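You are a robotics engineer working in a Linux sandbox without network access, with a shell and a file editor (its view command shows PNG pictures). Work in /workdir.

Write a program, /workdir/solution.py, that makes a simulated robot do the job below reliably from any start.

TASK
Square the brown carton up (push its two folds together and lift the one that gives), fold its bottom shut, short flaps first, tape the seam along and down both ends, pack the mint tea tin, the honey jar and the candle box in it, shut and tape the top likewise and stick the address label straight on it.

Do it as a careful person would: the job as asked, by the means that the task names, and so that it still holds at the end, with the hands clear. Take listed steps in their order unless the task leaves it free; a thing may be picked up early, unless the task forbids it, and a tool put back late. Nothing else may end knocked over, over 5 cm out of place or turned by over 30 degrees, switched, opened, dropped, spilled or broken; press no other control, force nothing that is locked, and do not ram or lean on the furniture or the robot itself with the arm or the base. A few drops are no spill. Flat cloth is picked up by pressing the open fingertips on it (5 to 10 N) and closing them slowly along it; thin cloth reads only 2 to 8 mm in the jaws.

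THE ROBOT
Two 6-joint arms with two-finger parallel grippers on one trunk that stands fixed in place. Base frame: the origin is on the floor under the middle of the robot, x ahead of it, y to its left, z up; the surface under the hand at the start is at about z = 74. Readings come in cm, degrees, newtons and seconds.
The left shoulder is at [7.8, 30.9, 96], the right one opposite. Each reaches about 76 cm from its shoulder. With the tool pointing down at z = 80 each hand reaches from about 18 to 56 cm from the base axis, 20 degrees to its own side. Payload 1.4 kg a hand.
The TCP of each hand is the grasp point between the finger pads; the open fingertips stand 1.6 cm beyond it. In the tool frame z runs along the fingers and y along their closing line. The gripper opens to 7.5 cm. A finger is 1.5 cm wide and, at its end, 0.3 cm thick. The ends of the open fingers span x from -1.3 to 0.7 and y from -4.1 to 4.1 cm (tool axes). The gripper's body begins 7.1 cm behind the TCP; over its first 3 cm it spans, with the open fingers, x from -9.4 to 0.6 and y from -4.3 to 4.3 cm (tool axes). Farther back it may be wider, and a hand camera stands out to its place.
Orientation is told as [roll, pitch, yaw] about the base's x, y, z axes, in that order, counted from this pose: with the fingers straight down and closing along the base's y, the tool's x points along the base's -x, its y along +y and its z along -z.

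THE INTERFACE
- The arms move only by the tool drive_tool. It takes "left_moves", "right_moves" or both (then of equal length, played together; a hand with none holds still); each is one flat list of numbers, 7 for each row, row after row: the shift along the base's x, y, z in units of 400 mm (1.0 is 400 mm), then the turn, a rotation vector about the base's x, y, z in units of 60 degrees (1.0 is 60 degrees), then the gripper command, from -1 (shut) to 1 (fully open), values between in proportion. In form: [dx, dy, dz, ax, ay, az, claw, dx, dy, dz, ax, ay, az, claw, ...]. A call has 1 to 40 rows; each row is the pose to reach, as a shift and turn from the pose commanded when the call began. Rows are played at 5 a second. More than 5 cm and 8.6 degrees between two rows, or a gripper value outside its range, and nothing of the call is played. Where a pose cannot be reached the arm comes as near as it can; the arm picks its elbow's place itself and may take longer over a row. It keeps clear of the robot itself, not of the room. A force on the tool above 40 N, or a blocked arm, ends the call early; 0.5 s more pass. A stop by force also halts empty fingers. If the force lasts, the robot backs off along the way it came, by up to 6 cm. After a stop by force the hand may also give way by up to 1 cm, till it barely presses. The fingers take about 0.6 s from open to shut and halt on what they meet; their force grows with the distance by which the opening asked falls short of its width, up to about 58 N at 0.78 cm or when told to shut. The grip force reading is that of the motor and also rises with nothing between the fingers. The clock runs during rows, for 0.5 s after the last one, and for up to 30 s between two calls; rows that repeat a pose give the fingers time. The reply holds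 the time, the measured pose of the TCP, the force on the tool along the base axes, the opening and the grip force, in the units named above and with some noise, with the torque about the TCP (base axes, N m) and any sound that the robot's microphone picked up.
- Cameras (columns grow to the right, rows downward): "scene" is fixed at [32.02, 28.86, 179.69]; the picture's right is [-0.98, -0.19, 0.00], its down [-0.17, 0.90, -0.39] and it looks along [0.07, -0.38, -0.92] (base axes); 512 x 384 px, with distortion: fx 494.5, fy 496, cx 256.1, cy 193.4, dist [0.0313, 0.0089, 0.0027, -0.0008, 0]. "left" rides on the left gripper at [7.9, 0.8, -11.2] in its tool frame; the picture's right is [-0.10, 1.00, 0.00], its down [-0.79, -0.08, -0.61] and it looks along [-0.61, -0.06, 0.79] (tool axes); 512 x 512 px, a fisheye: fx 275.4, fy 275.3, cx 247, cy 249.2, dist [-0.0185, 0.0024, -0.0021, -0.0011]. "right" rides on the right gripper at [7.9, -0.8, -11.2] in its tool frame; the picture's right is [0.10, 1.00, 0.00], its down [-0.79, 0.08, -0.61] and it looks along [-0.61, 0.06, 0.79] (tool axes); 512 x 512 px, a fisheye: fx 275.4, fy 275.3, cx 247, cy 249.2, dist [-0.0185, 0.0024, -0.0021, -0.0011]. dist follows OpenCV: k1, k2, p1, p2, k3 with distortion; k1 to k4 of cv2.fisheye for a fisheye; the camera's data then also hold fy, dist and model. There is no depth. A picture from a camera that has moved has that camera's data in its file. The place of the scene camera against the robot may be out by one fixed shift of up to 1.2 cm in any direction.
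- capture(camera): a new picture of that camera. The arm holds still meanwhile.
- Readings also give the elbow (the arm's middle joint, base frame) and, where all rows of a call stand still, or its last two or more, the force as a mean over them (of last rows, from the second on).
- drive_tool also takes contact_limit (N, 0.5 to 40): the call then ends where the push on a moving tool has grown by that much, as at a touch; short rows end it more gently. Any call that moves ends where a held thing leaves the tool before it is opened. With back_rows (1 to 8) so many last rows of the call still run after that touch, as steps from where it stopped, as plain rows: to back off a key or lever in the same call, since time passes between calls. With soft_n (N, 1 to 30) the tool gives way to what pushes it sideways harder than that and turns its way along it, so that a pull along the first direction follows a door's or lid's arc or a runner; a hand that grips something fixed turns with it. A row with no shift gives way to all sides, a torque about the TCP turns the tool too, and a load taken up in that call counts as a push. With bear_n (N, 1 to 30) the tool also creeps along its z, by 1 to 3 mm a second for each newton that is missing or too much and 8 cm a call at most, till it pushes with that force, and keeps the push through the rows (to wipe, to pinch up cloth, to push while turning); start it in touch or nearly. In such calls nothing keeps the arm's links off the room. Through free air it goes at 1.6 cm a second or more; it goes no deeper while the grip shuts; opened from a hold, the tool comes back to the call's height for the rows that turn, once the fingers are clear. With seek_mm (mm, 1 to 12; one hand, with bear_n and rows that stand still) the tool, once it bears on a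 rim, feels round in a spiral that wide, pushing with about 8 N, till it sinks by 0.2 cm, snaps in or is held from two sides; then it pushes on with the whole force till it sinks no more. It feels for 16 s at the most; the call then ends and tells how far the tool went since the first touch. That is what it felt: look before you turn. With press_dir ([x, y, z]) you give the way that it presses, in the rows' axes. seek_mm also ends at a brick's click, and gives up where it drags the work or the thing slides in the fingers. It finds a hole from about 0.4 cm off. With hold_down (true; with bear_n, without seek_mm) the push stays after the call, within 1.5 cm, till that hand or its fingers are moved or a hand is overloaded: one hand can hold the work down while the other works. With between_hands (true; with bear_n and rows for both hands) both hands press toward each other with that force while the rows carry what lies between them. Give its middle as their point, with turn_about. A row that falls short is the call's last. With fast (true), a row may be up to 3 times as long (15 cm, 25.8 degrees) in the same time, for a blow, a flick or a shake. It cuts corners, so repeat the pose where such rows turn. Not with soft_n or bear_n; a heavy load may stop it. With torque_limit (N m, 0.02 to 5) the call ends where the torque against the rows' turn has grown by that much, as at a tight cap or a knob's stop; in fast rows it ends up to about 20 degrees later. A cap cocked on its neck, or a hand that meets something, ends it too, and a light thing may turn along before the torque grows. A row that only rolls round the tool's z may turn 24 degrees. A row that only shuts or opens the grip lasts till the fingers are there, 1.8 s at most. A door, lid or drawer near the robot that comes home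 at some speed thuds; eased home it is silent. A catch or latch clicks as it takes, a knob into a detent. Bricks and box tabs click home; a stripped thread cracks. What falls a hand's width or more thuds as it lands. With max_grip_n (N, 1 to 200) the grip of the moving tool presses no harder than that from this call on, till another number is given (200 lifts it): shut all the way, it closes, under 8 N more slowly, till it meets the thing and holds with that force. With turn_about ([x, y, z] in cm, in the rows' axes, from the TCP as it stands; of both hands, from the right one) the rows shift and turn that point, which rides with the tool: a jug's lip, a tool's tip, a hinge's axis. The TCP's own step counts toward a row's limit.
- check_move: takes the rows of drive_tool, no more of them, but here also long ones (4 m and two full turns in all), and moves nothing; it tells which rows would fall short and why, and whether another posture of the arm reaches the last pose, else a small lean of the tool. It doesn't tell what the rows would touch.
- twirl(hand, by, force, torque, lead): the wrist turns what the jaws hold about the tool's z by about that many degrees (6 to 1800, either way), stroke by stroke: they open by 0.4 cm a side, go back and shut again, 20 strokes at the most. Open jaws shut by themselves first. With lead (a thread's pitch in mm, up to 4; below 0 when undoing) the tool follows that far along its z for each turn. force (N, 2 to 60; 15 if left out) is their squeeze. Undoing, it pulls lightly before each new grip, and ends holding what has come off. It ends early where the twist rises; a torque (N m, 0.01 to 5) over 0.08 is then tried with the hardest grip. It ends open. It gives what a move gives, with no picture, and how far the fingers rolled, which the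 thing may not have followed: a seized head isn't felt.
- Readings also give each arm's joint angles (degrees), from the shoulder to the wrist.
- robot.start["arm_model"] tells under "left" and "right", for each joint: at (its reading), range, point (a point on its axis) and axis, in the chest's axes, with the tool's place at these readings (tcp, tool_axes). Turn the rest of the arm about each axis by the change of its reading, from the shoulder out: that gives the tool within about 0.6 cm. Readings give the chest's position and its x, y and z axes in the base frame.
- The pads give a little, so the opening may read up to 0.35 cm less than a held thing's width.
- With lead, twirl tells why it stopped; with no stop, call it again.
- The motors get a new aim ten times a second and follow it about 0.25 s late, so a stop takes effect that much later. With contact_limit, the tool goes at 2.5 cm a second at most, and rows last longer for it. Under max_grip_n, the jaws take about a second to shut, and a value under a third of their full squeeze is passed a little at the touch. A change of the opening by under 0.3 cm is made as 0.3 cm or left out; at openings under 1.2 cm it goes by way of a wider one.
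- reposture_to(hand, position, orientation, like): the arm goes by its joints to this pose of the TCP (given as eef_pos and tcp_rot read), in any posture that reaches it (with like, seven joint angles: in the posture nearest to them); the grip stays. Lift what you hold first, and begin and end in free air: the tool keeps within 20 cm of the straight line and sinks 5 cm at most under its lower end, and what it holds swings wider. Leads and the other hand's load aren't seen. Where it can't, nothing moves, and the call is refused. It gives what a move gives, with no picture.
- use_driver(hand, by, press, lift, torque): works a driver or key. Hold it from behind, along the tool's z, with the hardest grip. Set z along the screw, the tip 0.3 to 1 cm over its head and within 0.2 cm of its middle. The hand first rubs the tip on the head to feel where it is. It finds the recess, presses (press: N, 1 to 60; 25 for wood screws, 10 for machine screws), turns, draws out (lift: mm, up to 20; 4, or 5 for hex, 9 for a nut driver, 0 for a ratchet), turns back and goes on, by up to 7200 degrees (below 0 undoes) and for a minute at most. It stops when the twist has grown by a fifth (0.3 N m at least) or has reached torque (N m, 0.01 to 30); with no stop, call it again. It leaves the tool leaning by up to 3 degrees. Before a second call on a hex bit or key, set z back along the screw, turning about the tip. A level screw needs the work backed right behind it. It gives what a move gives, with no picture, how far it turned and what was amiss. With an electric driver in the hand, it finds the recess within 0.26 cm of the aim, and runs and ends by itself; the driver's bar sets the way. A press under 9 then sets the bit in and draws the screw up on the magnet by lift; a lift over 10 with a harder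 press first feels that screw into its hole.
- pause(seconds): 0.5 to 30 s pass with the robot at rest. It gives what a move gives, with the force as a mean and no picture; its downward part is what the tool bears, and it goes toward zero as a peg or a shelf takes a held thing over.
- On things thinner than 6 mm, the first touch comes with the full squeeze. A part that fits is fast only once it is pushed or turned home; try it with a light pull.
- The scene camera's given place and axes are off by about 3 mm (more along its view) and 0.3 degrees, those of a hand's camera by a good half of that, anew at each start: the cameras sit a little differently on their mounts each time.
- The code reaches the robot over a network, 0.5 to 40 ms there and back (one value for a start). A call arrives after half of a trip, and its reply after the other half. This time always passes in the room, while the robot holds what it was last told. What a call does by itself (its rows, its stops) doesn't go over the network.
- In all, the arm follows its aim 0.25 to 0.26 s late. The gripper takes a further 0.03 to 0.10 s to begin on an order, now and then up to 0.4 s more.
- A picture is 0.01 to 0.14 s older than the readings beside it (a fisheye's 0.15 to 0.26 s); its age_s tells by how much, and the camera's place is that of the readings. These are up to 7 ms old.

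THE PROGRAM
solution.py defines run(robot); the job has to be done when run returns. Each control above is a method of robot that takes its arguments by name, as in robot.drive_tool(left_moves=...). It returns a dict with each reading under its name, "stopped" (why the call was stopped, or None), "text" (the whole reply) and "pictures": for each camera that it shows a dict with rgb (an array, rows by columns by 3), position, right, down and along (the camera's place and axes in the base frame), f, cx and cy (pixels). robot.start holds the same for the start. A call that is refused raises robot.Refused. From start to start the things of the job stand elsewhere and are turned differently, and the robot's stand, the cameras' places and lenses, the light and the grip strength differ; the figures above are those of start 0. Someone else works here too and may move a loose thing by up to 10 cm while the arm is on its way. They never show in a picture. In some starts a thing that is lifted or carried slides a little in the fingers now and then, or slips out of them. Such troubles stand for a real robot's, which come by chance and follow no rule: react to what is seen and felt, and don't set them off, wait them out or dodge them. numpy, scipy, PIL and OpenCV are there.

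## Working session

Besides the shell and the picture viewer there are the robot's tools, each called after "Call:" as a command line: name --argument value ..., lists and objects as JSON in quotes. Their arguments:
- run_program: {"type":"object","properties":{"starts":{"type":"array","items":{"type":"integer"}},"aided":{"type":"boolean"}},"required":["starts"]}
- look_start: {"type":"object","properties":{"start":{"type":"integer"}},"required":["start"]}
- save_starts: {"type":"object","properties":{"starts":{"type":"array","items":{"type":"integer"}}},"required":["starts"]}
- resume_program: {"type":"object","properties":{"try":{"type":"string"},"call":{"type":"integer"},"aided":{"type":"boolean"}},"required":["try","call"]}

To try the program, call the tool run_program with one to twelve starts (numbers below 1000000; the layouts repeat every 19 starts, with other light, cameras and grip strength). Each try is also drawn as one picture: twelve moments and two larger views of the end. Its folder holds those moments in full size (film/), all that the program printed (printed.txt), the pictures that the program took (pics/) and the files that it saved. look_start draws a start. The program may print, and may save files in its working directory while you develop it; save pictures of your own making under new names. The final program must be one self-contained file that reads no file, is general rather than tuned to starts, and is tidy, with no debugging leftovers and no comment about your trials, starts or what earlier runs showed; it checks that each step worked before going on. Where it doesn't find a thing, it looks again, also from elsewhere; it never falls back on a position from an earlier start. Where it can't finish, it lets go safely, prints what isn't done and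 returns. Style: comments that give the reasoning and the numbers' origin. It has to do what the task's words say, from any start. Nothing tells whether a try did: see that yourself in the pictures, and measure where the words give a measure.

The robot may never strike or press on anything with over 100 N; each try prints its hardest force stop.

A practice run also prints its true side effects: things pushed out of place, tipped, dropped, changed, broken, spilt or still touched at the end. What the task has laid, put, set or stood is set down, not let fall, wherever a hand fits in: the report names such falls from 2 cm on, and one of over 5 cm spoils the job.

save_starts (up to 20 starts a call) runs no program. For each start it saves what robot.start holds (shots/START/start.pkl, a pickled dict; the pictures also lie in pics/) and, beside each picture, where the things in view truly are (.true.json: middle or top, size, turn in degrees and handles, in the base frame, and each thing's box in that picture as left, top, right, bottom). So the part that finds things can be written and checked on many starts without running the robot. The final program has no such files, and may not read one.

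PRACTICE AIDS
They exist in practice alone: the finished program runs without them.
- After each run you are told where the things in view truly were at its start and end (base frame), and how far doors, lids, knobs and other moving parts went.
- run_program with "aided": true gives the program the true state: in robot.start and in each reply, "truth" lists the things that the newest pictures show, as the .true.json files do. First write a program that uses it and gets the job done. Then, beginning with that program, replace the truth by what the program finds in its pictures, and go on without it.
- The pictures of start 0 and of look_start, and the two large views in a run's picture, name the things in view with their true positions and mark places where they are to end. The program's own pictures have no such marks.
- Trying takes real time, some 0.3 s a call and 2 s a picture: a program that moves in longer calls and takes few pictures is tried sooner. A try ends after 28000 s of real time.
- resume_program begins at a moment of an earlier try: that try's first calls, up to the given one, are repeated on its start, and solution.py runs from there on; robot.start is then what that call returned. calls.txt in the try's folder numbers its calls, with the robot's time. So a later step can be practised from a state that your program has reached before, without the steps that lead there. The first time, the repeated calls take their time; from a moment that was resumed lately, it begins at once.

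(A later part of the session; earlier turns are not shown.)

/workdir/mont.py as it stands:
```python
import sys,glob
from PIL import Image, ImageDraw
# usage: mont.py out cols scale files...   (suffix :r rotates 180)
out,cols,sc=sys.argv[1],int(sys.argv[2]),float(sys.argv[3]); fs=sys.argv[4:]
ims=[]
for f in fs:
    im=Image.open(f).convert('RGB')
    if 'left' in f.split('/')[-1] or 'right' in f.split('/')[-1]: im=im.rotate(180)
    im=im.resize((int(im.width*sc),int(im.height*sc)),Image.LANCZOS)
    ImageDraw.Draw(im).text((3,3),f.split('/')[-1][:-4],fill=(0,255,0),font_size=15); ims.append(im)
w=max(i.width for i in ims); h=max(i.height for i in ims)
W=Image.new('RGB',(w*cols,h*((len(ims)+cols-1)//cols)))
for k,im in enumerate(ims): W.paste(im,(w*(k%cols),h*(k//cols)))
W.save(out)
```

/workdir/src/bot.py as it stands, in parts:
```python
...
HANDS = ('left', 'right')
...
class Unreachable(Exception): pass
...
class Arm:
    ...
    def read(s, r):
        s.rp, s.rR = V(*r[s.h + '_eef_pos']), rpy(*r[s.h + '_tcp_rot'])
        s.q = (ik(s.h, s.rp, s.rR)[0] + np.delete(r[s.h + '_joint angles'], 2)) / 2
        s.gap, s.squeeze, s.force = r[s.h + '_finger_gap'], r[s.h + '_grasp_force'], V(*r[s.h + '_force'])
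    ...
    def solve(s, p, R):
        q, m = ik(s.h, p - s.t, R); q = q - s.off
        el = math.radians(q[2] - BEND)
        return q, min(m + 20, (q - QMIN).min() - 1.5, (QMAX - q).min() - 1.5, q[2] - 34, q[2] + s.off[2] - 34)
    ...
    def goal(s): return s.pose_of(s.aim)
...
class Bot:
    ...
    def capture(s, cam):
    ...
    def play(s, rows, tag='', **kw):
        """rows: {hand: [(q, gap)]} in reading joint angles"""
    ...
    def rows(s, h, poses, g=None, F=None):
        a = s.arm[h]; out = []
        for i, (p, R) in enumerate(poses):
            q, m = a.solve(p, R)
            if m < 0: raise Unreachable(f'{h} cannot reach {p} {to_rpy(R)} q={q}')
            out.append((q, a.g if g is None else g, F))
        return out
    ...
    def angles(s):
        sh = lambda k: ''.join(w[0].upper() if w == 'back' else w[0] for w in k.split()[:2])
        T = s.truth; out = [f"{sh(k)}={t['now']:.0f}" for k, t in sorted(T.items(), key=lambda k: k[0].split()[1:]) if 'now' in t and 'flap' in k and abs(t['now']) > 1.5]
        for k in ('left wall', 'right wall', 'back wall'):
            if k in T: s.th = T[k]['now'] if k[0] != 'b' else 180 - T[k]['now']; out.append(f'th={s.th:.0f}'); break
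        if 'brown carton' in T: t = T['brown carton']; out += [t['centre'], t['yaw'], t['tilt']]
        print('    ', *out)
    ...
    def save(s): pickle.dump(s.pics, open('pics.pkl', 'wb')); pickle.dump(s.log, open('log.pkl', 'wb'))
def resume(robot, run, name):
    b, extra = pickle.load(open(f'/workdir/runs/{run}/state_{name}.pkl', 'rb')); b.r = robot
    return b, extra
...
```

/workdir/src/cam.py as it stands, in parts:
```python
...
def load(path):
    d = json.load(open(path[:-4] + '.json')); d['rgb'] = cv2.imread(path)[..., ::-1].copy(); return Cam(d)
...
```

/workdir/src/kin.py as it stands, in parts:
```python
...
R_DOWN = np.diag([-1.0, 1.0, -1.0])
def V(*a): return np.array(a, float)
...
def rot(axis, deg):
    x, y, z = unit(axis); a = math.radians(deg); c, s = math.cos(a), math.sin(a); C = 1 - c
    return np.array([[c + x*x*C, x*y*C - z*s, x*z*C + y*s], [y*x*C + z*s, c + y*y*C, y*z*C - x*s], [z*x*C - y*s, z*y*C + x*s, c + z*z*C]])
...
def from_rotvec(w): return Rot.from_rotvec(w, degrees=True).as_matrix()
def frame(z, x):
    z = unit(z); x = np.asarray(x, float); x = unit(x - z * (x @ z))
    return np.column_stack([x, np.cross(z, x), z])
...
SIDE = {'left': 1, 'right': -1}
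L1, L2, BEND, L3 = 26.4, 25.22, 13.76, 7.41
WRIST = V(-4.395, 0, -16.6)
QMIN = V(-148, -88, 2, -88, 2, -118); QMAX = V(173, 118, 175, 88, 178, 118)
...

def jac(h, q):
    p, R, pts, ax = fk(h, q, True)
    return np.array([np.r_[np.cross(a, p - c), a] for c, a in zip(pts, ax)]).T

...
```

```bash
cd /workdir; cat src/bot.py; cat src/exp.py; cat last.sh
```

```text
import math, pickle, time
import numpy as np
from kin import *
from cam import Cam
np.set_printoptions(precision=2, suppress=True, linewidth=200)
HANDS = ('left', 'right')
KP = V(80, 80, 80, 10, 10, 10)
class Unreachable(Exception): pass
class Stopped(Exception): pass

class Arm:
    def __init__(s, h, reply):
        s.h = h; s.off = np.zeros(6); s.t = np.zeros(3); s.bias = V(0, 0, -0.2, 0, 0, 0)
        s.read(reply); s.sync(); s.g = s.gap; s.load = None
    def read(s, r):
        s.rp, s.rR = V(*r[s.h + '_eef_pos']), rpy(*r[s.h + '_tcp_rot'])
        s.q = (ik(s.h, s.rp, s.rR)[0] + np.delete(r[s.h + '_joint angles'], 2)) / 2
        s.gap, s.squeeze, s.force = r[s.h + '_finger_gap'], r[s.h + '_grasp_force'], V(*r[s.h + '_force'])
    def sync(s):
        s.cmd = (s.rp, s.rR); s.aim = s.q.copy(); s.dirs = np.zeros(6)
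    def pose_of(s, q):
        p, R = fk(s.h, q + s.off); return p + s.t, R
    def solve(s, p, R):
        q, m = ik(s.h, p - s.t, R); q = q - s.off
        el = math.radians(q[2] - BEND)
        return q, min(m + 20, (q - QMIN).min() - 1.5, (QMAX - q).min() - 1.5, q[2] - 34, q[2] + s.off[2] - 34)
    @property
    def pose(s): return s.pose_of(s.q)
    @property
    def goal(s): return s.pose_of(s.aim)
    def give(s, q, F):
        J = jac(s.h, q + s.off); J[:3] /= 100
        return np.degrees(J.T @ np.r_[F, np.zeros(6 - len(F))] / KP)
    def carry(s, q):
        if getattr(s, 'load', None) is None: return 0
        w, c = s.load
        return s.give(q, np.r_[Z * w, np.cross(s.pose_of(q)[1] @ c / 100, Z * w)])
    def friction(s, q): return V(0.3, 0.3 + 0.11 * abs(grav(s.h, q)), 0.8, 0.68, 0.78, 0.62)

def interp(a, b, step=3.0, rstep=6.0, n=None):
    (p0, R0), (p1, R1) = a, b
    w = rotvec(R1 @ R0.T)
    n = n or max(1, math.ceil(max(np.linalg.norm(p1 - p0) / step, np.linalg.norm(w) / rstep)))
    return [(p0 + (p1 - p0) * i / n, from_rotvec(w * i / n) @ R0) for i in range(1, n + 1)]

class Bot:
    def __init__(s, robot):
        s.r = robot; s.last = robot.start; s.n = 0; s.log = []; s.pics = []
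        s.arm = {h: Arm(h, robot.start) for h in HANDS}
        s.truth = {t['name']: t for t in robot.start.get('truth', [])}
    def __getstate__(s):
        d = dict(s.__dict__); d['r'] = None; d['log'] = []; d['pics'] = []; d['last'] = {k: v for k, v in s.last.items() if k != 'pictures'}; return d
    def capture(s, cam):
        r = s.r.capture(camera=cam); s.n += 1
        s.truth = {t['name'].replace('brown carton ', ''): t for t in r.get('truth', [])}
        c = Cam(r['pictures'][cam])
        if cam in HANDS:
            a = s.arm[cam]; p, R = a.pose
            c.mount = (a.rR.T @ (c.p - a.rp), a.rR.T @ c.R); c.q = a.q.copy(); c.gap = a.gap
            c.p, c.R = p + R @ c.mount[0], R @ c.mount[1]
        c.name = cam; c.n = s.n; c.truth = s.truth; c.hands = {h: (s.arm[h].pose, s.arm[h].gap, s.arm[h].q + s.arm[h].off) for h in HANDS}
        s.pics.append(c)
        return c
    def play(s, rows, tag='', **kw):
        """rows: {hand: [(q, gap)]} in reading joint angles"""
        n = max(len(v) for v in rows.values()); cmds = {}
        for h, v in rows.items():
            a = s.arm[h]; v = v + v[-1:] * (n - len(v)); out = []; prev = a.aim; dirs = a.dirs.copy()
            for q, g, F in v:
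                d = q - prev
                dirs = np.clip(dirs + d / 0.1, -1, 1)
                lead = dirs * a.friction(q) + a.bias + (0 if F is None else a.give(q, F)) + a.carry(q)
                out.append((fk(h, np.clip(q + lead, QMIN + 0.3, QMAX - 0.3)), g, q, dirs)); prev = q
            cmds[h] = out
        # split steps that the friction lead made too long
        seq = []; prev = {h: s.arm[h].cmd for h in rows}
        for i in range(n):
            k = max(len(interp(prev[h], cmds[h][i][0], 4.9, 8.4)) for h in rows)
            sub = {h: interp(prev[h], cmds[h][i][0], n=k) for h in rows}
            seq += [{h: (sub[h][j],) + cmds[h][i][1:] for h in rows} for j in range(k)]
            prev = {h: cmds[h][i][0] for h in rows}
        for i in range(0, len(seq), 40):
            part = seq[i:i + 40]; args = {}
            for h in rows:
                p0, R0 = s.arm[h].cmd
                args[h + '_moves'] = [float(x) for r in part for x in np.r_[(r[h][0][0] - p0) / 40, rotvec(r[h][0][1] @ R0.T) / 60, np.clip(r[h][1] / 3.75 - 1, -1, 1)]]
            s.last = s.r.drive_tool(**args, **kw); s.n += 1
            s.truth = {t['name'].replace('brown carton ', ''): t for t in s.last.get('truth', [])}
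            for h in HANDS: s.arm[h].read(s.last)
            for h in rows:
                a = s.arm[h]; a.cmd, a.g, a.aim, a.dirs = part[-1][h]
                (p, R), (pg, Rg) = a.pose, a.goal
                s.log.append((h, a.q.copy(), ik(h, *a.cmd)[0], a.force, V(*s.last[h + '_torque'])))
                f = lambda v, d=1: ' '.join(f'{x:.{d}f}' for x in v)
                print(f"[{s.n}] {tag} {h[0]} {f(pg)} e {f(p - pg)} r {f(rotvec(R @ Rg.T), 0)} F {f(a.force, 0)}" + (f" gap {a.gap}" if abs(a.gap - a.g) > 0.15 else ''))
            extra = [l for l in s.last['text'].split('\n') if not l.startswith(('clock', 'left_', 'right_', 'chest', 'left joints', 'right joints'))]
            if extra or s.last['stopped']: print('   !!', s.last['stopped'], extra)
            if s.last['stopped'] or any('out of reach' in l for l in extra):
                for h in rows: s.arm[h].sync()
                raise Stopped(s.last['stopped'] or 'out of reach')
    def rows(s, h, poses, g=None, F=None):
        a = s.arm[h]; out = []
        for i, (p, R) in enumerate(poses):
            q, m = a.solve(p, R)
            if m < 0: raise Unreachable(f'{h} cannot reach {p} {to_rpy(R)} q={q}')
            out.append((q, a.g if g is None else g, F))
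        return out
    def through(s, h, poses, g=None, step=3.0, rstep=6.0, start=None, F=None):
        prev = start or s.arm[h].goal; out = []
        for p in poses: out += interp(prev, p, step, rstep); prev = p
        return s.rows(h, out, g, F)
    def swing(s, h, p, R, g=None):
        a = s.arm[h]; q1 = s.rows(h, [(V(*p), R)])[0][0]; q0 = a.aim
        ps = [fk(h, q0 + (q1 - q0) * t) for t in np.linspace(0, 1, 11)]
        n = max(len(interp(u, v, 0.4, 0.75)) for u, v in zip(ps, ps[1:]))
        return [(q0 + (q1 - q0) * i / n, a.g if g is None else g, None) for i in range(1, n + 1)]
    def go(s, h, p=None, R=None, g=None, step=3.0, rstep=6.0, hold=0, **kw):
        p0, R0 = s.arm[h].goal
        v = s.through(h, [(p0 if p is None else V(*p), R0 if R is None else R)], g, step, rstep)
        s.play({h: v + v[-1:] * hold}, **kw)
    def jgo(s, h, p, R, g=None, hold=0, **kw):
        v = s.swing(h, p, R, g); s.play({h: v + v[-1:] * hold}, **kw)
    def angles(s):
        sh = lambda k: ''.join(w[0].upper() if w == 'back' else w[0] for w in k.split()[:2])
        T = s.truth; out = [f"{sh(k)}={t['now']:.0f}" for k, t in sorted(T.items(), key=lambda k: k[0].split()[1:]) if 'now' in t and 'flap' in k and abs(t['now']) > 1.5]
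        for k in ('left wall', 'right wall', 'back wall'):
            if k in T: s.th = T[k]['now'] if k[0] != 'b' else 180 - T[k]['now']; out.append(f'th={s.th:.0f}'); break
        if 'brown carton' in T: t = T['brown carton']; out += [t['centre'], t['yaw'], t['tilt']]
        print('    ', *out)
    def mark(s, name, **extra):
        pickle.dump((s, extra), open(f'state_{name}.pkl', 'wb')); print('MARK', name, 'call', s.n)
    def save(s): pickle.dump(s.pics, open('pics.pkl', 'wb')); pickle.dump(s.log, open('log.pkl', 'wb'))
def resume(robot, run, name):
    b, extra = pickle.load(open(f'/workdir/runs/{run}/state_{name}.pkl', 'rb')); b.r = robot
    return b, extra
def dev18(b):
    b.arm['right'].off = V(0.13, -1.08, 0.48, 10.61, -2.74, -1.46); b.arm['right'].t = V(3.95, -0.9, -1.1)
    b.arm['left'].off = V(0.09, -0.03, 1.58, 1.1, 1.2, -3.2); b.arm['left'].t = V(0.77, -0.74, 0.46)
def tip(p, R, off=(-0.3, 0, 1.6)): return V(*p) - R @ V(*off), R
ROLLER = V(14.15, -5.05, 0)
def gun_pose(P, s, el, hp=V(-5.5, -1.7, -0.6)):
    hd = math.cos(math.radians(el)) * s + math.sin(math.radians(el)) * Z
    u = -hd; w = np.cross(Z, s); G = np.column_stack([u, np.cross(w, u), w])
    return P + G @ (hp - ROLLER), G @ R_DOWN @ rot(Z, 180)
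def look_pose(b, h, eye, target, rolls=range(0, 360, 15), down=12):
    Rc = np.column_stack([[-0.1 * SIDE[h], 1, 0], [-0.79, -0.08 * SIDE[h], -0.61], [-0.61, -0.06 * SIDE[h], 0.79]]); u, _, vt = np.linalg.svd(Rc); Rc = u @ vt
    Rc = Rc @ rot(X, down)
    best = (-1e9,)
    for r in rolls:
        R = frame(V(*target) - V(*eye), Z + 0.01 * X) @ rot(Z, r) @ Rc.T; p = V(*eye) - R @ V(7.9, 0.8 * SIDE[h], -11.2)
        m = b.arm[h].solve(p, R)[1]
        low = min((p + R @ c)[2] for c in (V(0, 0, 2), V(-9.5, 5, -4.3), V(-9.5, -5, -4.3)))
        if low > 81 and m > best[0]: best = (m, p, R)
    return best[1:]
from bot import *
def run(robot):
    b, _ = resume(robot, '010_start18', 'sq90')
    try:
        C, ex, ey = V(41.9, -11.0, 74), rot(Z, -82) @ X, rot(Z, -82) @ Y
        W = lambda u, v, z: C + ex * u + ey * v + Z * z
        K = lambda th: W(11.3 + 15.2 * math.cos(math.radians(th)), -2, 0.6 + 15.2 * math.sin(math.radians(th)))
        RR = rot(ey, 12) @ frame(-Z, -ey)
        rt = lambda t: tip(K(t) + ex * 0.5 + RR[:, 2] * 2.3, RR)
        b.play({'right': b.through('right', [rt(t) for t in (84, 78, 72)], step=1.5)})
        p, R = b.arm['left'].goal; t0 = p + R @ V(-0.3, 0, 1.6); piv = t0 + ex * 22.3
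        lt = lambda t, lean=0: tip(piv + rot(ey, t) @ (t0 - piv), rot(ey, -lean) @ R)
        b.play({'left': b.rows('left', [lt(t) for t in np.linspace(0, 64, 24)], F=ex * 1.5)}); b.angles()
        robot.pause(seconds=10); b.n += 1
        ts = np.linspace(0, 1, 24)
        b.play({'left': b.rows('left', [lt(64 * (1 - t), 13 * t) for t in ts], F=ex * 0.5), 'right': b.rows('right', [rt(72 + 20 * t) for t in ts])}); b.angles()
        b.go('right', b.arm['right'].goal[0] + ex * 4 + Z * 1); b.angles()
        p, R = b.arm['left'].goal
        b.play({'left': b.through('left', [(p - ex * 1.5, R), (p - ex * 3 + Z * 6, R)], step=1)}); b.capture('scene'); b.angles(); b.mark('sq')
        t = b.truth['brown carton']; C = V(*t['centre'][:2], 74); ex = rot(Z, t['yaw']) @ X; ey = np.cross(Z, ex)
        def clamp(h, P, a, out=0, beta=48):
            n = ex * SIDE[h]; d = ey * math.sin(math.radians(a)) + Z * math.cos(math.radians(a))
            z = d * math.cos(math.radians(beta)) + n * math.sin(math.radians(beta))
            return tip(P - n * (11.5 + out), frame(z, np.cross(ex, d) * np.sign(np.cross(ex, -Z) @ -ey)))
        def both(pts, F, out=0, step=1.5):
            v = {h: [clamp(h, P, a, out) for P, a in pts] for h in HANDS}; rows = {h: [] for h in HANDS}; prev = {h: b.arm[h].goal for h in HANDS}
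            for i in range(len(pts)):
                n = max(len(interp(prev[h], v[h][i], step, 4)) for h in HANDS)
                for h in HANDS: rows[h] += b.rows(h, interp(prev[h], v[h][i], n=n), F=ex * SIDE[h] * F); prev[h] = v[h][i]
            b.play(rows); b.angles()
        both([(W(0, 0, 8), 135)], 0, 2.5); both([(W(0, 0, 8), 135)], 0); both([(W(0, 0, 8), 135)] * 2, 4); b.mark('clamp')
        both([(W(0, 0, 16), 135)], 4); both([(W(0, 0, 16), 160)], 4); both([(W(0, 0, 16), 180)], 4); b.capture('scene'); b.angles()
    finally: b.save()
#!/bin/bash
# last.sh [cols scale]: print the newest run's log and make a montage of its pictures
R=$(ls -d /workdir/runs/* | tail -1); echo $R; cut -c1-${W:-230} $R/out.txt | tail -${N:-60}
F=$(ls $R/pics/*.png | grep -v /000_); [ -n "$F" ] && python3 /workdir/mont.py /workdir/v/a.png ${1:-4} ${2:-0.75} $(echo "$F" | tail -${K:-12})
```

View /workdir/start0/pics/000_scene.png

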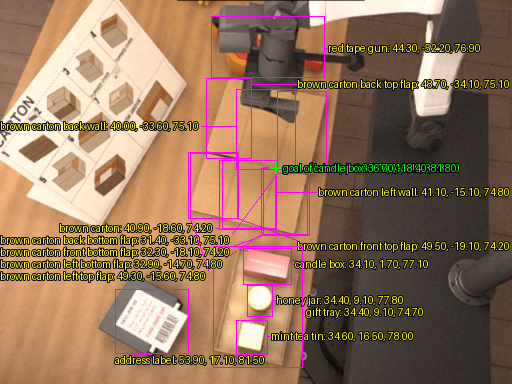

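```bash
cd /workdir; ls runs/024_start18 runs/024_start18/film runs/024_start18/pics; cat runs/024_start18/out.txt | cut -c1-200 | tail -30; cat shots/18/pics/000_scene.true.json | head -c 5000
```

```text
runs/024_start18:
calls.txt
film
film.png
log.pkl
out.txt
pics
pics.pkl
printed.txt
solution.py
state_clamp.pkl
state_sq.pkl

runs/024_start18/film:
00_29s.png
01_38s.png
02_38s.png
03_48s.png
04_54s.png
05_57s.png
06_57s.png
07_63s.png
08_68s.png
09_68s.png
10_68s.png
11_68s.png

runs/024_start18/pics:
047_scene.json
047_scene.png
056_scene.json
056_scene.png
[31]  l 39.7 -11.8 95.4 e 0.4 0.0 -0.1 r -0 -1 0 F -6 8 -3
     th=135 [42.5, -16.9, 84.2] -83.0 63
[33]  l 37.9 0.9 75.1 e -0.3 0.1 0.1 r -0 1 -0 F 0 1 4
[33]  r 41.2 -22.3 89.1 e 0.0 -0.1 -0.1 r -0 0 0 F 5 -1 1
     th=94 [42.0, -11.2, 74.2] -80.0 0
[34]  r 41.7 -26.3 90.1 e 0.1 0.1 -0.4 r 0 0 -1 F -4 1 -1
     th=92 [42.0, -11.2, 74.2] -80.0 0
[35]  l 37.5 3.8 81.1 e -0.1 0.0 -0.1 r 0 0 -0 F 4 -1 -3
     th=92 [42.0, -11.2, 74.2] -80.0 0
MARK sq call 36
[37]  l 38.4 3.6 82.5 e -0.2 0.2 -0.2 r 0 0 -0 F 1 -0 4
[37]  r 43.7 -26.3 82.5 e -0.2 -0.1 -0.2 r -0 1 -0 F 0 -0 2
     th=92 [42.0, -11.2, 74.2] -80.0 0
[38]  l 38.8 1.1 82.5 e 0.1 -0.0 0.1 r -0 -1 -0 F -2 3 2
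[38]  r 43.2 -23.9 82.5 e -0.2 -0.1 -0.0 r -0 0 0 F 3 -2 -2
     th=90 [42.0, -11.2, 74.2] -80.0 0
[39]  l 38.8 1.1 82.5 e 0.1 -0.1 0.1 r -0 -0 0 F -4 6 3
[39]  r 43.2 -23.9 82.5 e -0.2 0.1 -0.1 r 0 0 0 F 3 -5 -3
     th=90 [42.0, -11.2, 74.2] -80.0 0
MARK clamp call 39
[40]  l 38.8 1.1 90.5 e 0.5 -1.1 1.8 r -3 -3 -1 F -0 0 -2
[40]  r 43.2 -23.9 90.5 e -0.4 0.7 0.0 r 1 2 1 F -0 1 -2
     th=83 [40.2, -5.9, 74.2] -76.0 0
[41]  l 39.2 1.2 90.9 e 0.6 -1.1 1.2 r -3 -3 -1 F -5 2 -0
[41]  r 43.6 -23.8 90.9 e -0.4 1.2 0.7 r 3 1 1 F -6 1 -0
     th=84 [40.1, -5.3, 74.2] -76.0 0
[42]  l 39.5 1.2 91.1 e 0.5 -0.9 0.7 r -2 -3 -1 F -5 2 -0
[42]  r 43.9 -23.7 91.1 e -0.1 1.2 0.4 r 3 1 -0 F -6 1 0
     th=84 [40.1, -5.3, 74.2] -76.0 0
     th=84 [40.1, -5.3, 74.2] -76.0 0
{"time_s": 0.0, "things": [{"name": "brown carton", "centre": [40.7, -8.1, 74.2], "size": [22.0, 9.6, 0.4], "yaw": -85.0, "tilt": 0, "foot_top_z": [74.0, 74.3]}, {"name": "mint tea tin", "centre": [31.5, 24.4, 78.0], "size": [5.0, 5.0, 6.8], "yaw": -90.0, "tilt": 0, "foot_top_z": [74.6, 81.4], "box": [127, 177, 154, 206]}, {"name": "brown carton inside", "top": [36.5, -8.5, 81.8], "size": [20.8, 13.8], "yaw": -85.0}, {"name": "honey jar", "centre": [31.5, 17.0, 77.8], "size": [5.0, 5.0, 6.4], "yaw": -90.0, "tilt": 0, "foot_top_z": [74.6, 81.0], "box": [155, 188, 177, 213]}, {"name": "candle box", "centre": [31.5, 9.6, 77.1], "size": [9.0, 4.6, 5.0], "yaw": 0.0, "tilt": 0, "foot_top_z": [74.6, 79.6], "box": [177, 189, 207, 230]}, {"name": "address label", "centre": [49.4, 17.0, 81.5], "size": [7.6, 11.4, 0.0], "yaw": -90.0, "tilt": 0, "foot_top_z": [81.4, 81.6], "box": [169, 116, 210, 160]}, {"name": "brown carton front bottom flap", "centre": [32.1, -8.8, 74.2], "handles": [[28.9, -5.5, 74.2]], "moves": "turns", "axis":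 [-0.08, 1.0, 0.0], "pivot": [35.9, -8.5, 74.2], "now": 0.0, "shut_open": [90.0, 0.0], "box": [215, 223, 279, 252]}, {"name": "brown carton left bottom flap", "centre": [32.2, -5.3, 74.8], "handles": [[29.4, -7.9, 74.9]], "moves": "turns", "axis": [0.08, -1.0, 0.03], "pivot": [36.0, -5.0, 74.8], "now": 0.0, "shut_open": [90.0, 0.0], "box": [216, 208, 275, 247]}, {"name": "brown carton left wall", "centre": [40.4, -4.6, 74.8], "moves": "turns", "axis": [-1.0, -0.08, 0.0], "pivot": [41.0, -12.1, 74.9], "now": 2.0, "shut_open": [90.0, 0.0], "box": [222, 179, 280, 221]}, {"name": "brown carton back bottom flap", "centre": [33.3, -23.8, 75.1], "handles": [[30.6, -27.6, 75.1]], "moves": "turns", "axis": [0.08, -1.0, 0.0], "pivot": [37.1, -23.5, 75.1], "now": 0.0, "shut_open": [90.0, 0.0], "box": [269, 222, 353, 270]}, {"name": "brown carton back wall", "centre": [41.9, -23.1, 75.1], "moves": "turns", "axis": [-1.0, -0.08, 0.0], "pivot": [42.8, -34.0, 74.9], "now": 178.0, "shut_open": [90.0, 0.0], "box": [275, 197, 362, 243]}, {"name": "brown carton left top flap", "centre": [48.7, -4.0, 74.8], "handles": [[51.6, -3.7, 74.8]], "moves": "turns", "axis": [-0.08, 1.0, -0.03], "pivot": [44.8, -4.3, 74.8], "now": 0.0, "shut_open": [90.0, 0.0], "box": [232, 155, 254, 182]}, {"name": "brown carton front top flap", "centre": [49.3, -7.4, 74.2], "handles": [[52.3, -7.2, 74.2]], "moves": "turns", "axis": [0.08, -1.0, 0.0], "pivot": [45.5, -7.7, 74.2], "now": 0.0, "shut_open": [90.0, 0.0]}, {"name": "brown carton back top flap", "centre": [50.5, -22.4, 75.1], "handles": [[53.5, -22.1, 75.1]], "moves": "turns", "axis": [-0.08, 1.0, 0.0], "pivot": [46.7, -22.7, 75.1], "now": 0.0, "shut_open": [90.0, 0.0], "box": [303, 169, 365, 209]}, {"name": "gift tray", "centre": [31.5, 17.0, 74.7], "size":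 [22.0, 14.0, 1.4], "yaw": -90.0, "tilt": 0, "foot_top_z": [74.0, 75.4], "box": [121, 168, 214, 241]}, {"name": "leaflet", "centre": [69.0, -15.0, 87.3], "size": [42.0, 19.3, 26.5], "yaw": -90.0, "tilt": 0, "foot_top_z": [74.0, 100.5], "box": [240, 32, 421, 175]}]}
```

View /workdir/runs/024_start18/film.png

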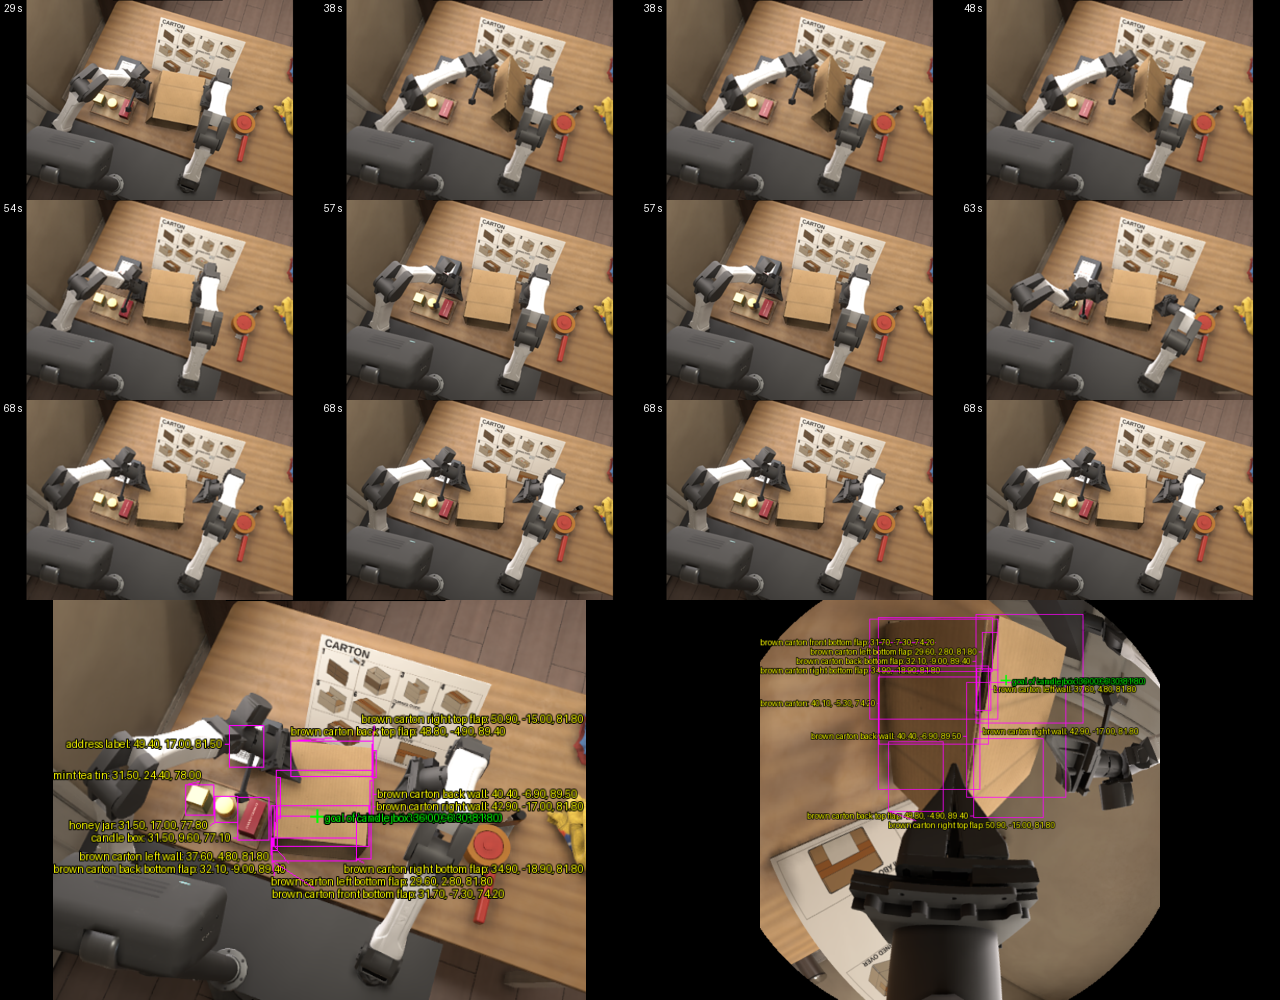

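```bash
cd /workdir; cat > src/exp.py <<'EOF'
from bot import *
def run(robot):
    b, _ = resume(robot, '024_start18', 'clamp')
    try:
        C = V(42.0, -11.2, 74); ex = rot(Z, -80) @ X; ey = np.cross(Z, ex)
        for i in range(8):
            b.play({h: b.rows(h, [(b.arm[h].goal[0] + Z * 0.7, b.arm[h].goal[1])], F=ex * SIDE[h] * 4) for h in HANDS}); b.angles()
            if i in (1, 4): b.capture('left'); b.capture('right')
    finally: b.save()
EOF
```

```text
(no output)
```

Call:
resume_program --try "024_start18" --call 39 --aided true

```text
start 18: the program ran to its end; ended at 69 s after 12 calls; force stops 0; side effects: parcel right is still touched; parcel left is still touched; picture: runs/025_start18/film.png
truly, at the start (base frame, cm): brown carton middle [40.7, -8.1, 74.2], turned -85.0 degrees; mint tea tin middle [31.5, 24.4, 78.0], turned -90.0 degrees; brown carton inside top [36.5, -8.5, 81.8], turned -85.0 degrees; honey jar middle [31.5, 17.0, 77.8], turned -90.0 degrees; candle box middle [31.5, 9.6, 77.1], turned 0.0 degrees; address label middle [49.4, 17.0, 81.5], turned -90.0 degrees; brown carton front bottom flap middle [32.1, -8.8, 74.2], turned to 0.0 degrees (shut 90.0, open 0.0); brown carton left bottom flap middle [32.2, -5.3, 74.8], turned to 0.0 degrees (shut 90.0, open 0.0); brown carton left wall middle [40.4, -4.6, 74.8], turned to 2.0 degrees (shut 90.0, open 0.0); brown carton back bottom flap middle [33.3, -23.8, 75.1], turned to 0.0 degrees (shut 90.0, open 0.0); brown carton back wall middle [41.9, -23.1, 75.1], turned to 178.0 degrees (shut 90.0, open 0.0); brown carton left top flap middle [48.7, -4.0, 74.8], turned to 0.0 degrees (shut 90.0, open 0.0); brown carton front top flap middle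 [49.3, -7.4, 74.2], turned to 0.0 degrees (shut 90.0, open 0.0); brown carton back top flap middle [50.5, -22.4, 75.1], turned to 0.0 degrees (shut 90.0, open 0.0); gift tray middle [31.5, 17.0, 74.7], turned -90.0 degrees; leaflet middle [69.0, -15.0, 87.3], turned -90.0 degrees
truly, at the end (base frame, cm): brown carton middle [38.6, -11.7, 80.0], turned -79.0 degrees; honey jar middle [31.5, 17.0, 77.8], turned -90.0 degrees; candle box middle [31.5, 9.6, 77.1], turned 0.0 degrees; address label middle [49.4, 17.0, 81.5], turned -90.0 degrees; brown carton left wall middle [40.0, -0.2, 86.9], turned to 88.6 degrees (shut 90.0, open 0.0); brown carton right wall middle [44.2, -22.2, 86.9], turned to 88.6 degrees (shut 90.0, open 0.0); brown carton right bottom flap middle [37.0, -23.6, 90.6], turned to -0.0 degrees (shut 90.0, open 0.0); brown carton left bottom flap middle [32.8, -1.6, 90.7], turned to -0.0 degrees (shut 90.0, open 0.0); brown carton left top flap middle [47.2, 1.1, 83.1], turned to 1.4 degrees (shut 90.0, open 0.0); brown carton right top flap middle [51.4, -20.8, 83.1], turned to -0.0 degrees (shut 90.0, open 0.0); brown carton back wall middle [45.6, -10.7, 93.7], turned to 91.4 degrees (shut 90.0, open 0.0); brown carton back bottom flap middle [38.0, -12.2, 97.7], turned to 0.1 degrees (shut 90.0, open 0.0); brown carton front bottom flap middle [31.1, -13.1, 84.0], turned to 0.1 degrees (shut 90.0, open 0.0); brown carton back top flap middle [53.1, -9.3, 89.7], turned to 0.1 degrees (shut 90.0, open 0.0); brown carton front top flap middle [46.1, -10.2, 76.1], turned to 0.3 degrees (shut 90.0, open 0.0); gift tray middle [31.5, 17.0, 74.7], turned -90.0 degrees
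truly, parts that move: brown carton front bottom flap turns from 90 (shut) to 0 (open) degrees: 0 at the start, 0 to 0.1 on the way, 0.1 at the end; brown carton left bottom flap turns from 90 (shut) to 0 (open) degrees: 0 at the start, 0 to 0 on the way, -0 at the end; brown carton left wall turns from 90 (shut) to 0 (open) degrees: 2 at the start, 2 to 135 on the way, 88.6 at the end; brown carton back bottom flap turns from 90 (shut) to 0 (open) degrees: 0 at the start, 0 to 0.1 on the way, 0.1 at the end; brown carton back wall turns from 90 (shut) to 0 (open) degrees: 178 at the start, 45 to 178 on the way, 91.4 at the end; brown carton left top flap turns from 90 (shut) to 0 (open) degrees: 0 at the start, 0 to 2.1 on the way, 1.4 at the end; brown carton front top flap turns from 90 (shut) to 0 (open) degrees: 0 at the start, 0 to 0.3 on the way, 0.3 at the end; brown carton back top flap turns from 90 (shut) to 0 (open) degrees: 0 at the start, 0 to 0.1 on the way, 0.1 at the end
wall 12
```

```bash
cd /workdir; ./last.sh 4 0.7
```

```text
/workdir/runs/025_start18
[40]  l 38.8 1.1 83.2 e 0.0 -0.2 -0.0 r -0 -0 0 F -0 4 -5
[40]  r 43.2 -23.9 83.2 e -0.2 0.1 -0.1 r 0 1 -0 F 1 -3 -4
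     th=89 [41.9, -11.1, 74.7] -80.0 1
[41]  l 38.8 1.1 83.9 e -0.0 -0.2 -0.1 r -0 -0 -0 F -0 4 -4
[41]  r 43.2 -23.9 83.9 e -0.2 0.1 -0.1 r 0 1 -0 F 1 -4 -3
     th=89 [41.8, -11.1, 75.4] -80.0 1
[44]  l 38.8 1.1 84.6 e 0.1 -0.2 0.1 r -0 -0 -0 F -0 4 -4
[44]  r 43.2 -23.9 84.6 e -0.2 0.1 -0.1 r 0 1 -0 F 0 -4 -3
     th=89 [41.8, -11.1, 76.1] -80.0 1
[45]  l 38.8 1.1 85.3 e 0.1 -0.2 -0.0 r -0 -0 0 F -1 3 -5
[45]  r 43.2 -23.9 85.3 e -0.1 0.0 -0.1 r 0 1 -0 F 0 -3 -3
     th=89 [41.3, -11.2, 76.8] -80.0 6
[46]  l 38.8 1.1 86.0 e 0.1 -0.2 0.1 r -0 -0 0 F -0 3 -4
[46]  r 43.2 -23.9 86.0 e -0.2 0.0 -0.2 r 0 1 -0 F 0 -2 -3
     th=89 [40.0, -11.4, 77.7] -80.0 15
[49]  l 38.8 1.1 86.7 e 0.2 -0.2 0.0 r -0 -0 0 F -0 3 -5
[49]  r 43.2 -23.9 86.7 e -0.2 0.1 -0.2 r 0 1 -0 F 0 -3 -3
     th=89 [39.5, -11.5, 78.4] -80.0 20
[50]  l 38.8 1.1 87.4 e 0.1 -0.2 0.0 r -0 -0 -0 F -1 3 -4
[50]  r 43.2 -23.9 87.4 e -0.2 0.1 -0.2 r 0 1 -0 F 1 -3 -4
     th=89 [38.9, -11.6, 79.3] -80.0 24
[51]  l 38.8 1.1 88.1 e 0.1 -0.2 -0.0 r -0 -0 -0 F -0 3 -5
[51]  r 43.2 -23.9 88.1 e -0.1 0.1 -0.2 r 0 1 -0 F 0 -3 -2
     th=89 [38.6, -11.7, 80.0] -79.0 27
```

View /workdir/v/a.png

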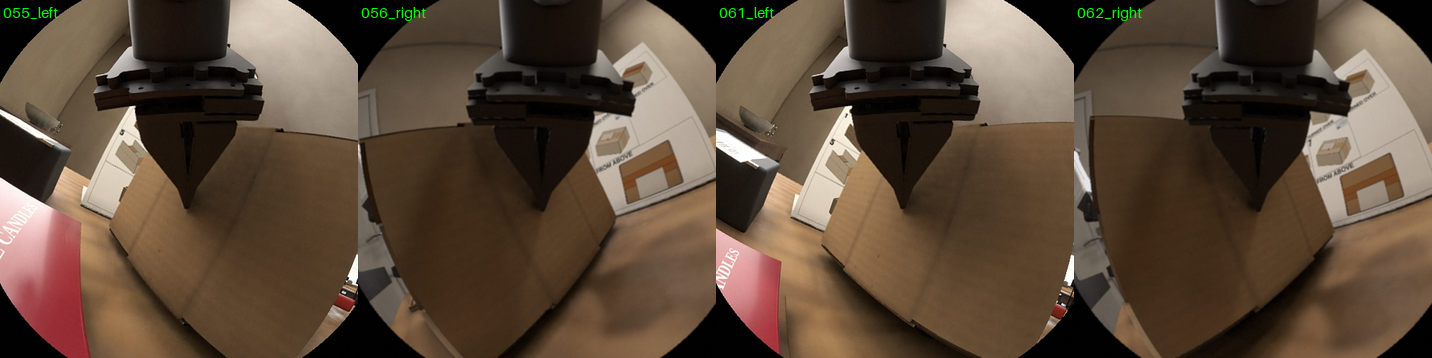

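```bash
cd /workdir; python3 - <<'EOF'
import re
s=open('src/kin.py').read()
i=s.index('def fk(')
new='''def turns(axis, a):
    """Rotation matrices about one of the base axes (0, 1, 2) for an array of angles in radians."""
    R = np.zeros(np.shape(a) + (3, 3)); i, j = (axis + 1) % 3, (axis + 2) % 3
    R[..., axis, axis] = 1; R[..., i, i] = R[..., j, j] = np.cos(a); R[..., j, i] = np.sin(a); R[..., i, j] = -np.sin(a)
    return R

def fk(h, q, full=False):
    s = SIDE[h]; q = np.radians(q)
    A = turns(2, -s * q[..., 0]); e, n = A[..., 0], A[..., 1]
    d = lambda a: e * np.sin(a)[..., None] + Z * np.cos(a)[..., None]
    base = V(6, 30 * s, 96) + 0 * e; p2 = base + 2 * e
    p3 = p2 + L1 * d(q[..., 1]); p4 = p3 + L2 * d(q[..., 1] + q[..., 2] - math.radians(BEND))
    a = q[..., 1:4].sum(-1); w = p4 + L3 * d(a)
    B = A @ turns(1, a)
    R = B @ turns(0, -s * (q[..., 4] - np.pi / 2)) @ turns(2, -s * q[..., 5])
    p = w - R @ WRIST
    if full:
        return p, R, [base, p2, p3, p4, w, w], [-s * Z, n, n, n, -s * B[..., 0], -s * R[..., 2]]
    return p, R

def ik(h, p, R):
    """joint angles and the margin to the nearest limit (negative: out of reach)"""
    s = SIDE[h]; dot = lambda u, v: (u * v).sum(-1)
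    b = p + R @ WRIST - V(6, 30 * s, 96)
    az = np.arctan2(b[..., 1], b[..., 0]); A = turns(2, az); e, n = A[..., 0], A[..., 1]
    z = R[..., 2]; a = (np.arctan2(dot(z, e), z[..., 2]) + 0.5) % (2 * np.pi) - 0.5
    q5 = np.pi / 2 + s * np.arcsin(np.clip(dot(z, n), -1, 1))
    a5 = (A @ turns(1, a))[..., 0]
    q6 = s * np.arctan2(dot(a5, R[..., 1]), dot(a5, R[..., 0]))
    r = np.hypot(b[..., 0], b[..., 1]) - 2 - L3 * np.sin(a); hh = b[..., 2] - L3 * np.cos(a)
    D = np.hypot(r, hh); el = np.arccos(np.clip((D * D - L1 * L1 - L2 * L2) / (2 * L1 * L2), -1, 1))
    q2 = np.arctan2(r, hh) - np.arctan2(L2 * np.sin(el), L1 + L2 * np.cos(el)); q3 = el + math.radians(BEND)
    q = np.degrees(np.stack([-s * az, q2, q3, a - q2 - q3, q5, q6], -1))
    return q, np.minimum(np.minimum(q - QMIN, QMAX - q).min(-1), (L1 + L2 - 0.6 - D) * 5)

'''
open('src/kin_old.py','w').write(s)
open('src/kin.py','w').write(s[:i]+new+s[s.index('def jac('):])
s=open('src/bot.py').read()
s=s.replace('''        el = math.radians(q[2] - BEND)
        return q, min(m + 20, (q - QMIN).min() - 1.5, (QMAX - q).min() - 1.5, q[2] - 34, q[2] + s.off[2] - 34)''','''        return q, np.minimum(m + 20, s.margin(q))
    def margin(s, q):
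        return np.minimum(np.minimum(q - QMIN, QMAX - q).min(-1) - 1.5, q[..., 2] + min(0, s.off[2]) - 34)''')
open('src/bot.py','w').write(s)
EOF
cat > src/geo.py <<'EOF'
from kin import *
TABLE = 74.0
TIP = V(-0.3, 0, 1.6)
LEN, WID, HGT, FLAP, CARD = 22.4, 15.4, 9.6, 7.5, 0.35

def box(c, size, R=np.eye(3)):
    return V(*c), np.asarray(R, float), V(*size) / 2
def bar(a, b, width):
    return box((a + b) / 2, (width, width, np.linalg.norm(b - a) + width / 2), frame(b - a, V(0.01, 0.02, 1)))
def box_distance(P, boxes):
    d = np.full(P.shape[:-1], 99.0, np.float32); P = P.astype(np.float32)
    for c, R, h in boxes:
        o = np.abs(P @ R.astype(np.float32) - (c @ R).astype(np.float32)) - h.astype(np.float32)
        m = np.maximum(np.maximum(o[..., 0], o[..., 1]), o[..., 2]); o = np.maximum(o, 0)
        d = np.minimum(d, np.where(m > 0, np.sqrt(np.einsum('...i,...i', o, o)), m))
    return d

def hand_balls(h, gap):
    """(x, y, z, radius) in the tool frame"""
    out = []; g = gap / 2
    for back in (0, 1, 2, 3.2, 4.5, 5.9):
        for x in np.linspace(0.3, -0.8 - 1.45 * back, 2 + int(back * 0.8)):
            r = 0.15 + 0.195 * back * (0.4 if x < 0.29 - 1.45 * back and back else 1) * 0
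            for s in (-1, 1):
                out += [(x, s * (g + 0.3 + 0.39 * back), 1.6 - back, 0)] + [(x, s * g, 1.6 - back, 0)] * (gap > 1 and back > 0)
    w = max(5.0, g + 2.85)
    out += [(x, y, z, 0.5) for x in np.linspace(-9, 0, 5) for z, u in ((-5.0, w - 0.5), (-7.8, 3.8)) for y in np.linspace(-u, u, 5)]
    out += [(-4.4, 0, z, 3.0) for z in (-10, -12.5, -15, -17.5)]
    out += [(8.3, 0.8 * SIDE[h], -11.7, 2.6), (4.5, 0, -12.5, 1.5), (1.5, 0, -12, 1.5)]
    return np.array(out)

def carton_boxes(C, R, upper=(0, 0), lower=(0, 0)):
    """R: length, width, tube axis; flap angles (short, long)"""
    out = []
    for k, (half, span) in enumerate(((LEN / 2, WID), (WID / 2, LEN))):
        for s in (-1, 1):
            n, t, u = s * R[:, k], R[:, 1 - k], R[:, 2]
            out.append(box(C + n * half, (CARD, span + CARD, HGT), np.column_stack([n, t, u])))
            for e, ang in ((1, upper[k]), (-1, lower[k])):
                a = math.radians(ang); d = e * u * math.cos(a) - n * math.sin(a)
                out.append(box(C + n * half + e * u * HGT / 2 + d * FLAP / 2, (CARD, span, FLAP), np.column_stack([np.cross(t, d), t, d])))
    return out

def arm_boxes(a, q, gap):
    p, R, j, _ = fk(a.h, q + a.off, True); p = p + a.t; j = [x + a.t for x in j]
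    T = lambda c, size: box(p + R @ V(*c), size, R)
    return [T((-1.5, 0, 0.1), (4, gap + 2, 3)), T((-3.5, 0, -3), (8, gap + 5, 3)), T((-4.5, 0, -6.4), (10, max(10, gap + 5.7), 4)), T((-4.4, 0, -14), (6, 6, 12)),
            T((6.5, 0.8 * SIDE[a.h], -11.7), (8, 4.5, 4.5)), bar(j[3], j[4], 6.5), bar(j[2], j[3], 7), bar(j[1], j[2], 8)]

def clearance(a, q, gap, things, work=(), near=0.2, fingers=True):
    """Least distance for each posture in q. Near the fingertips less is asked of the distance to `work`."""
    q = np.atleast_2d(q); p, R, j, _ = fk(a.h, q + a.off, True)
    B = hand_balls(a.h, gap)
    if getattr(a, 'held', None) is not None: B = np.vstack([B, a.held])
    P = p[:, None] + B[:, :3] @ R.transpose(0, 2, 1)
    L = np.stack([j[3] * t + j[4] * (1 - t) for t in (0.4, 1)] + [j[2] * t + j[3] * (1 - t) for t in np.linspace(0.15, 1, 7)], 1)
    P = np.concatenate([P, L], 1) + a.t; r = np.r_[B[:, 3], np.full(L.shape[1], 3.7)]
    slack = np.r_[np.clip(2.3 - near * np.linalg.norm(np.abs(B[:, :3]) - V(0.3, gap / 2, 0) if False else B[:, :3] - np.c_[np.full(len(B), -0.3), np.sign(B[:, 1]) * gap / 2, np.full(len(B), 1.6)], axis=1), 0, 9), np.zeros(L.shape[1])]
    d = box_distance(P, things) - r
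    if len(work): d = np.minimum(d, box_distance(P, work) - r + slack)
    return d.min(1)

GRID = np.array([rot(Z, az) @ rot(Y, -lean) @ rot(Z, roll - az) @ R_DOWN for lean in range(0, 100, 10)
                 for az in np.arange(0, 360, 360 / max(1, round(30 * math.sin(math.radians(lean))))) for roll in range(0, 360, 15)])

def best_turn(a, points, gap, things, work=(), prefer=None, cands=None, at=TIP, refine=True):
    """The tool orientation in which the point `at` of the tool can visit all the points."""
    points = np.array(points)
    def score(Rs, keep):
        q, m = a.solve(points[None] - (Rs @ at)[:, None], Rs[:, None]); m = m.min(1)
        s = np.minimum(m / 6, 2) + (0 if prefer is None else prefer(Rs)); s[m < 1] = -99
        ok = np.argsort(-s)[:keep]; ok = ok[s[ok] > -99]
        if not len(ok): return -99, None, 0, 0
        c = np.min([clearance(a, q[ok, i], gap, things, work[i] if len(work) and isinstance(work[0], list) else work) for i in range(len(points))], 0)
        tot = s[ok] + 3 * np.minimum(c, 2); i = tot.argmax()
        return tot[i], Rs[ok[i]], m[ok[i]], c[i]
    best = score(GRID if cands is None else np.array(cands), 900)
    if best[1] is not None and cands is None and refine:
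        rng = np.random.default_rng(0)
        for sd in (5, 2.5): best = max(best, score(from_rotvec(rng.normal(0, sd, (80, 3))) @ best[1], 80), key=lambda b: b[0])
    return best

def joint_line(h, q0, q1, step=2.5, rstep=5.0):
    p, R = fk(h, q0 + np.linspace(0, 1, 9)[:, None] * (q1 - q0))
    ang = np.degrees(np.arccos(np.clip((np.einsum('nij,nij->n', R[1:], R[:-1]) - 1) / 2, -1, 1)))
    n = max(1, math.ceil(8 * max(np.linalg.norm(np.diff(p, axis=0), axis=1).max() / step, ang.max() / rstep)))
    return q0 + np.arange(1, n + 1)[:, None] / n * (q1 - q0)

def find_path(a, q0, q1, gap, things, want=2.0):
    ends = clearance(a, np.array([q0, q1]), gap, things)
    def free(u, v):
        Q = joint_line(a.h, u, v, 1.5, 4); p = fk(a.h, Q)[0]
        need = np.minimum.reduce([np.full(len(Q), want)] + [e - 0.25 + 0.15 * np.linalg.norm(p - fk(a.h, x)[0], axis=1) for e, x in zip(ends, (q0, q1))])
        return (clearance(a, Q, gap, things) >= need).all()
    if free(q0, q1): return [q1]
    rng = np.random.default_rng(1); first, last = [], []
    for i in range(400):
        t = rng.choice([0, 1, rng.random()]); p, R = fk(a.h, q0 + (q1 - q0) * t); spread = 1 + i / 40
        v, m = ik(a.h, p + rng.normal(0, 3, 3) * spread + Z * rng.uniform(3, 12) - R[:, 2] * rng.uniform(0, 8), from_rotvec(rng.normal(0, 6 * spread, 3)) @ R)
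        if m < 0 or a.margin(v) < 3 or v[4] < 12 or v[4] > 168 or clearance(a, v, gap, things)[0] < want: continue
        f, l = free(q0, v), free(v, q1)
        if f and l: return [v, q1]
        if f:
            for u in last[-6:]:
                if free(v, u): return [v, u, q1]
            first.append(v)
        if l:
            for u in first[-6:]:
                if free(u, v): return [u, v, q1]
            last.append(v)
    return None
EOF
cat > src/dev.py <<'EOF'
from bot import *
from geo import *
import json
def things18(gun=True):
    T = {t['name']: t for t in json.load(open('/workdir/shots/18/pics/000_scene.true.json'))['things']}
    out = [box((60, 0, 69), (90, 200, 10)), box((0, 0, 90), (24, 40, 50))]
    for k in ('mint tea tin', 'honey jar', 'candle box', 'gift tray'): out.append(box(T[k]['centre'], T[k]['size'], rot(Z, T[k]['yaw'])))
    out.append(box((51, 17, 77.8), (14.5, 12, 7.6)))
    out.append(box((69, -15, 87.3), (1, 42, 32.8), rot(Y, 36)))
    if gun: out.append(box((42, -44, 76.9), (32, 13, 5.8)))
    return out
def travel(b, h, p, R, things, g=None, **kw):
    a = b.arm[h]; o = b.arm['left' if h == 'right' else 'right']; g = a.g if g is None else g
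    q1 = b.rows(h, [(p, R)])[0][0]
    path = find_path(a, a.aim, q1, max(g, a.g), things + arm_boxes(o, o.aim, o.g))
    if path is None: raise Unreachable('no path')
    Q = np.vstack([joint_line(h, u, v, 3.5, 7) for u, v in zip([a.aim] + path, path)])
    b.play({h: [(q, g, None) for q in Q]}, tag=f'via{len(path) - 1}', **kw)
EOF
cat > t.py <<'EOF'
import sys,time; sys.path.insert(0,'src')
import kin_old
from dev import *
rng=np.random.default_rng(0)
for h in HANDS:
    q=V(10,20,90,40,70,30); print(np.abs(fk(h,q)[0]-kin_old.fk(h,q)[0]).max(), np.abs(ik(h,*fk(h,q))[0]-q).max(), np.abs(jac(h,q)-kin_old.jac(h,q)).max())
b,_=resume(None,'024_start18','sq')
C=V(42,-11.2,81.85); ex=rot(Z,-80)@X; ey=np.cross(Z,ex)
print(len(GRID), len(hand_balls('left',0)))
for h in HANDS:
    t=time.time(); P=C-ex*SIDE[h]*11.4-ey*3.3
    pts=[P,P+Z*5,P+Z*10.5]
    work=[[box(p+ex*SIDE[h]*11.4,(22.8,36,36),rot(Z,-80))] for p in pts]
    s,R,m,c=best_turn(b.arm[h],pts,0,things18(),work)
    print(h,s,R[:,2],R[:,0],m,c,time.time()-t, R[:,2]@ex)
EOF
python3 t.py; grep -h "tape gun middle" -o -r runs/013_start18/printed.txt | head -1; python3 -c "
import json,glob
for f in glob.glob('/workdir/shots/18/pics/*.true.json'):
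    for t in json.load(open(f))['things']:
        if 'gun' in t['name']: print(t)"
```

```text
1.4210854715202004e-14 2.1316282072803006e-14 1.4210854715202004e-14
1.4210854715202004e-14 2.1316282072803006e-14 1.4210854715202004e-14
4488 101
left 7.971070958324939 [ 0.2  -0.78 -0.6 ] [-0.98 -0.16 -0.12] 44.44374355487474 1.990356986108313 0.09138894081115723 0.7998923265764275
right 8.0 [-0.1   0.86 -0.5 ] [-0.97 -0.19 -0.12] 12.026195830342715 2.0243176228696953 0.08476614952087402 -0.864776916070142
```

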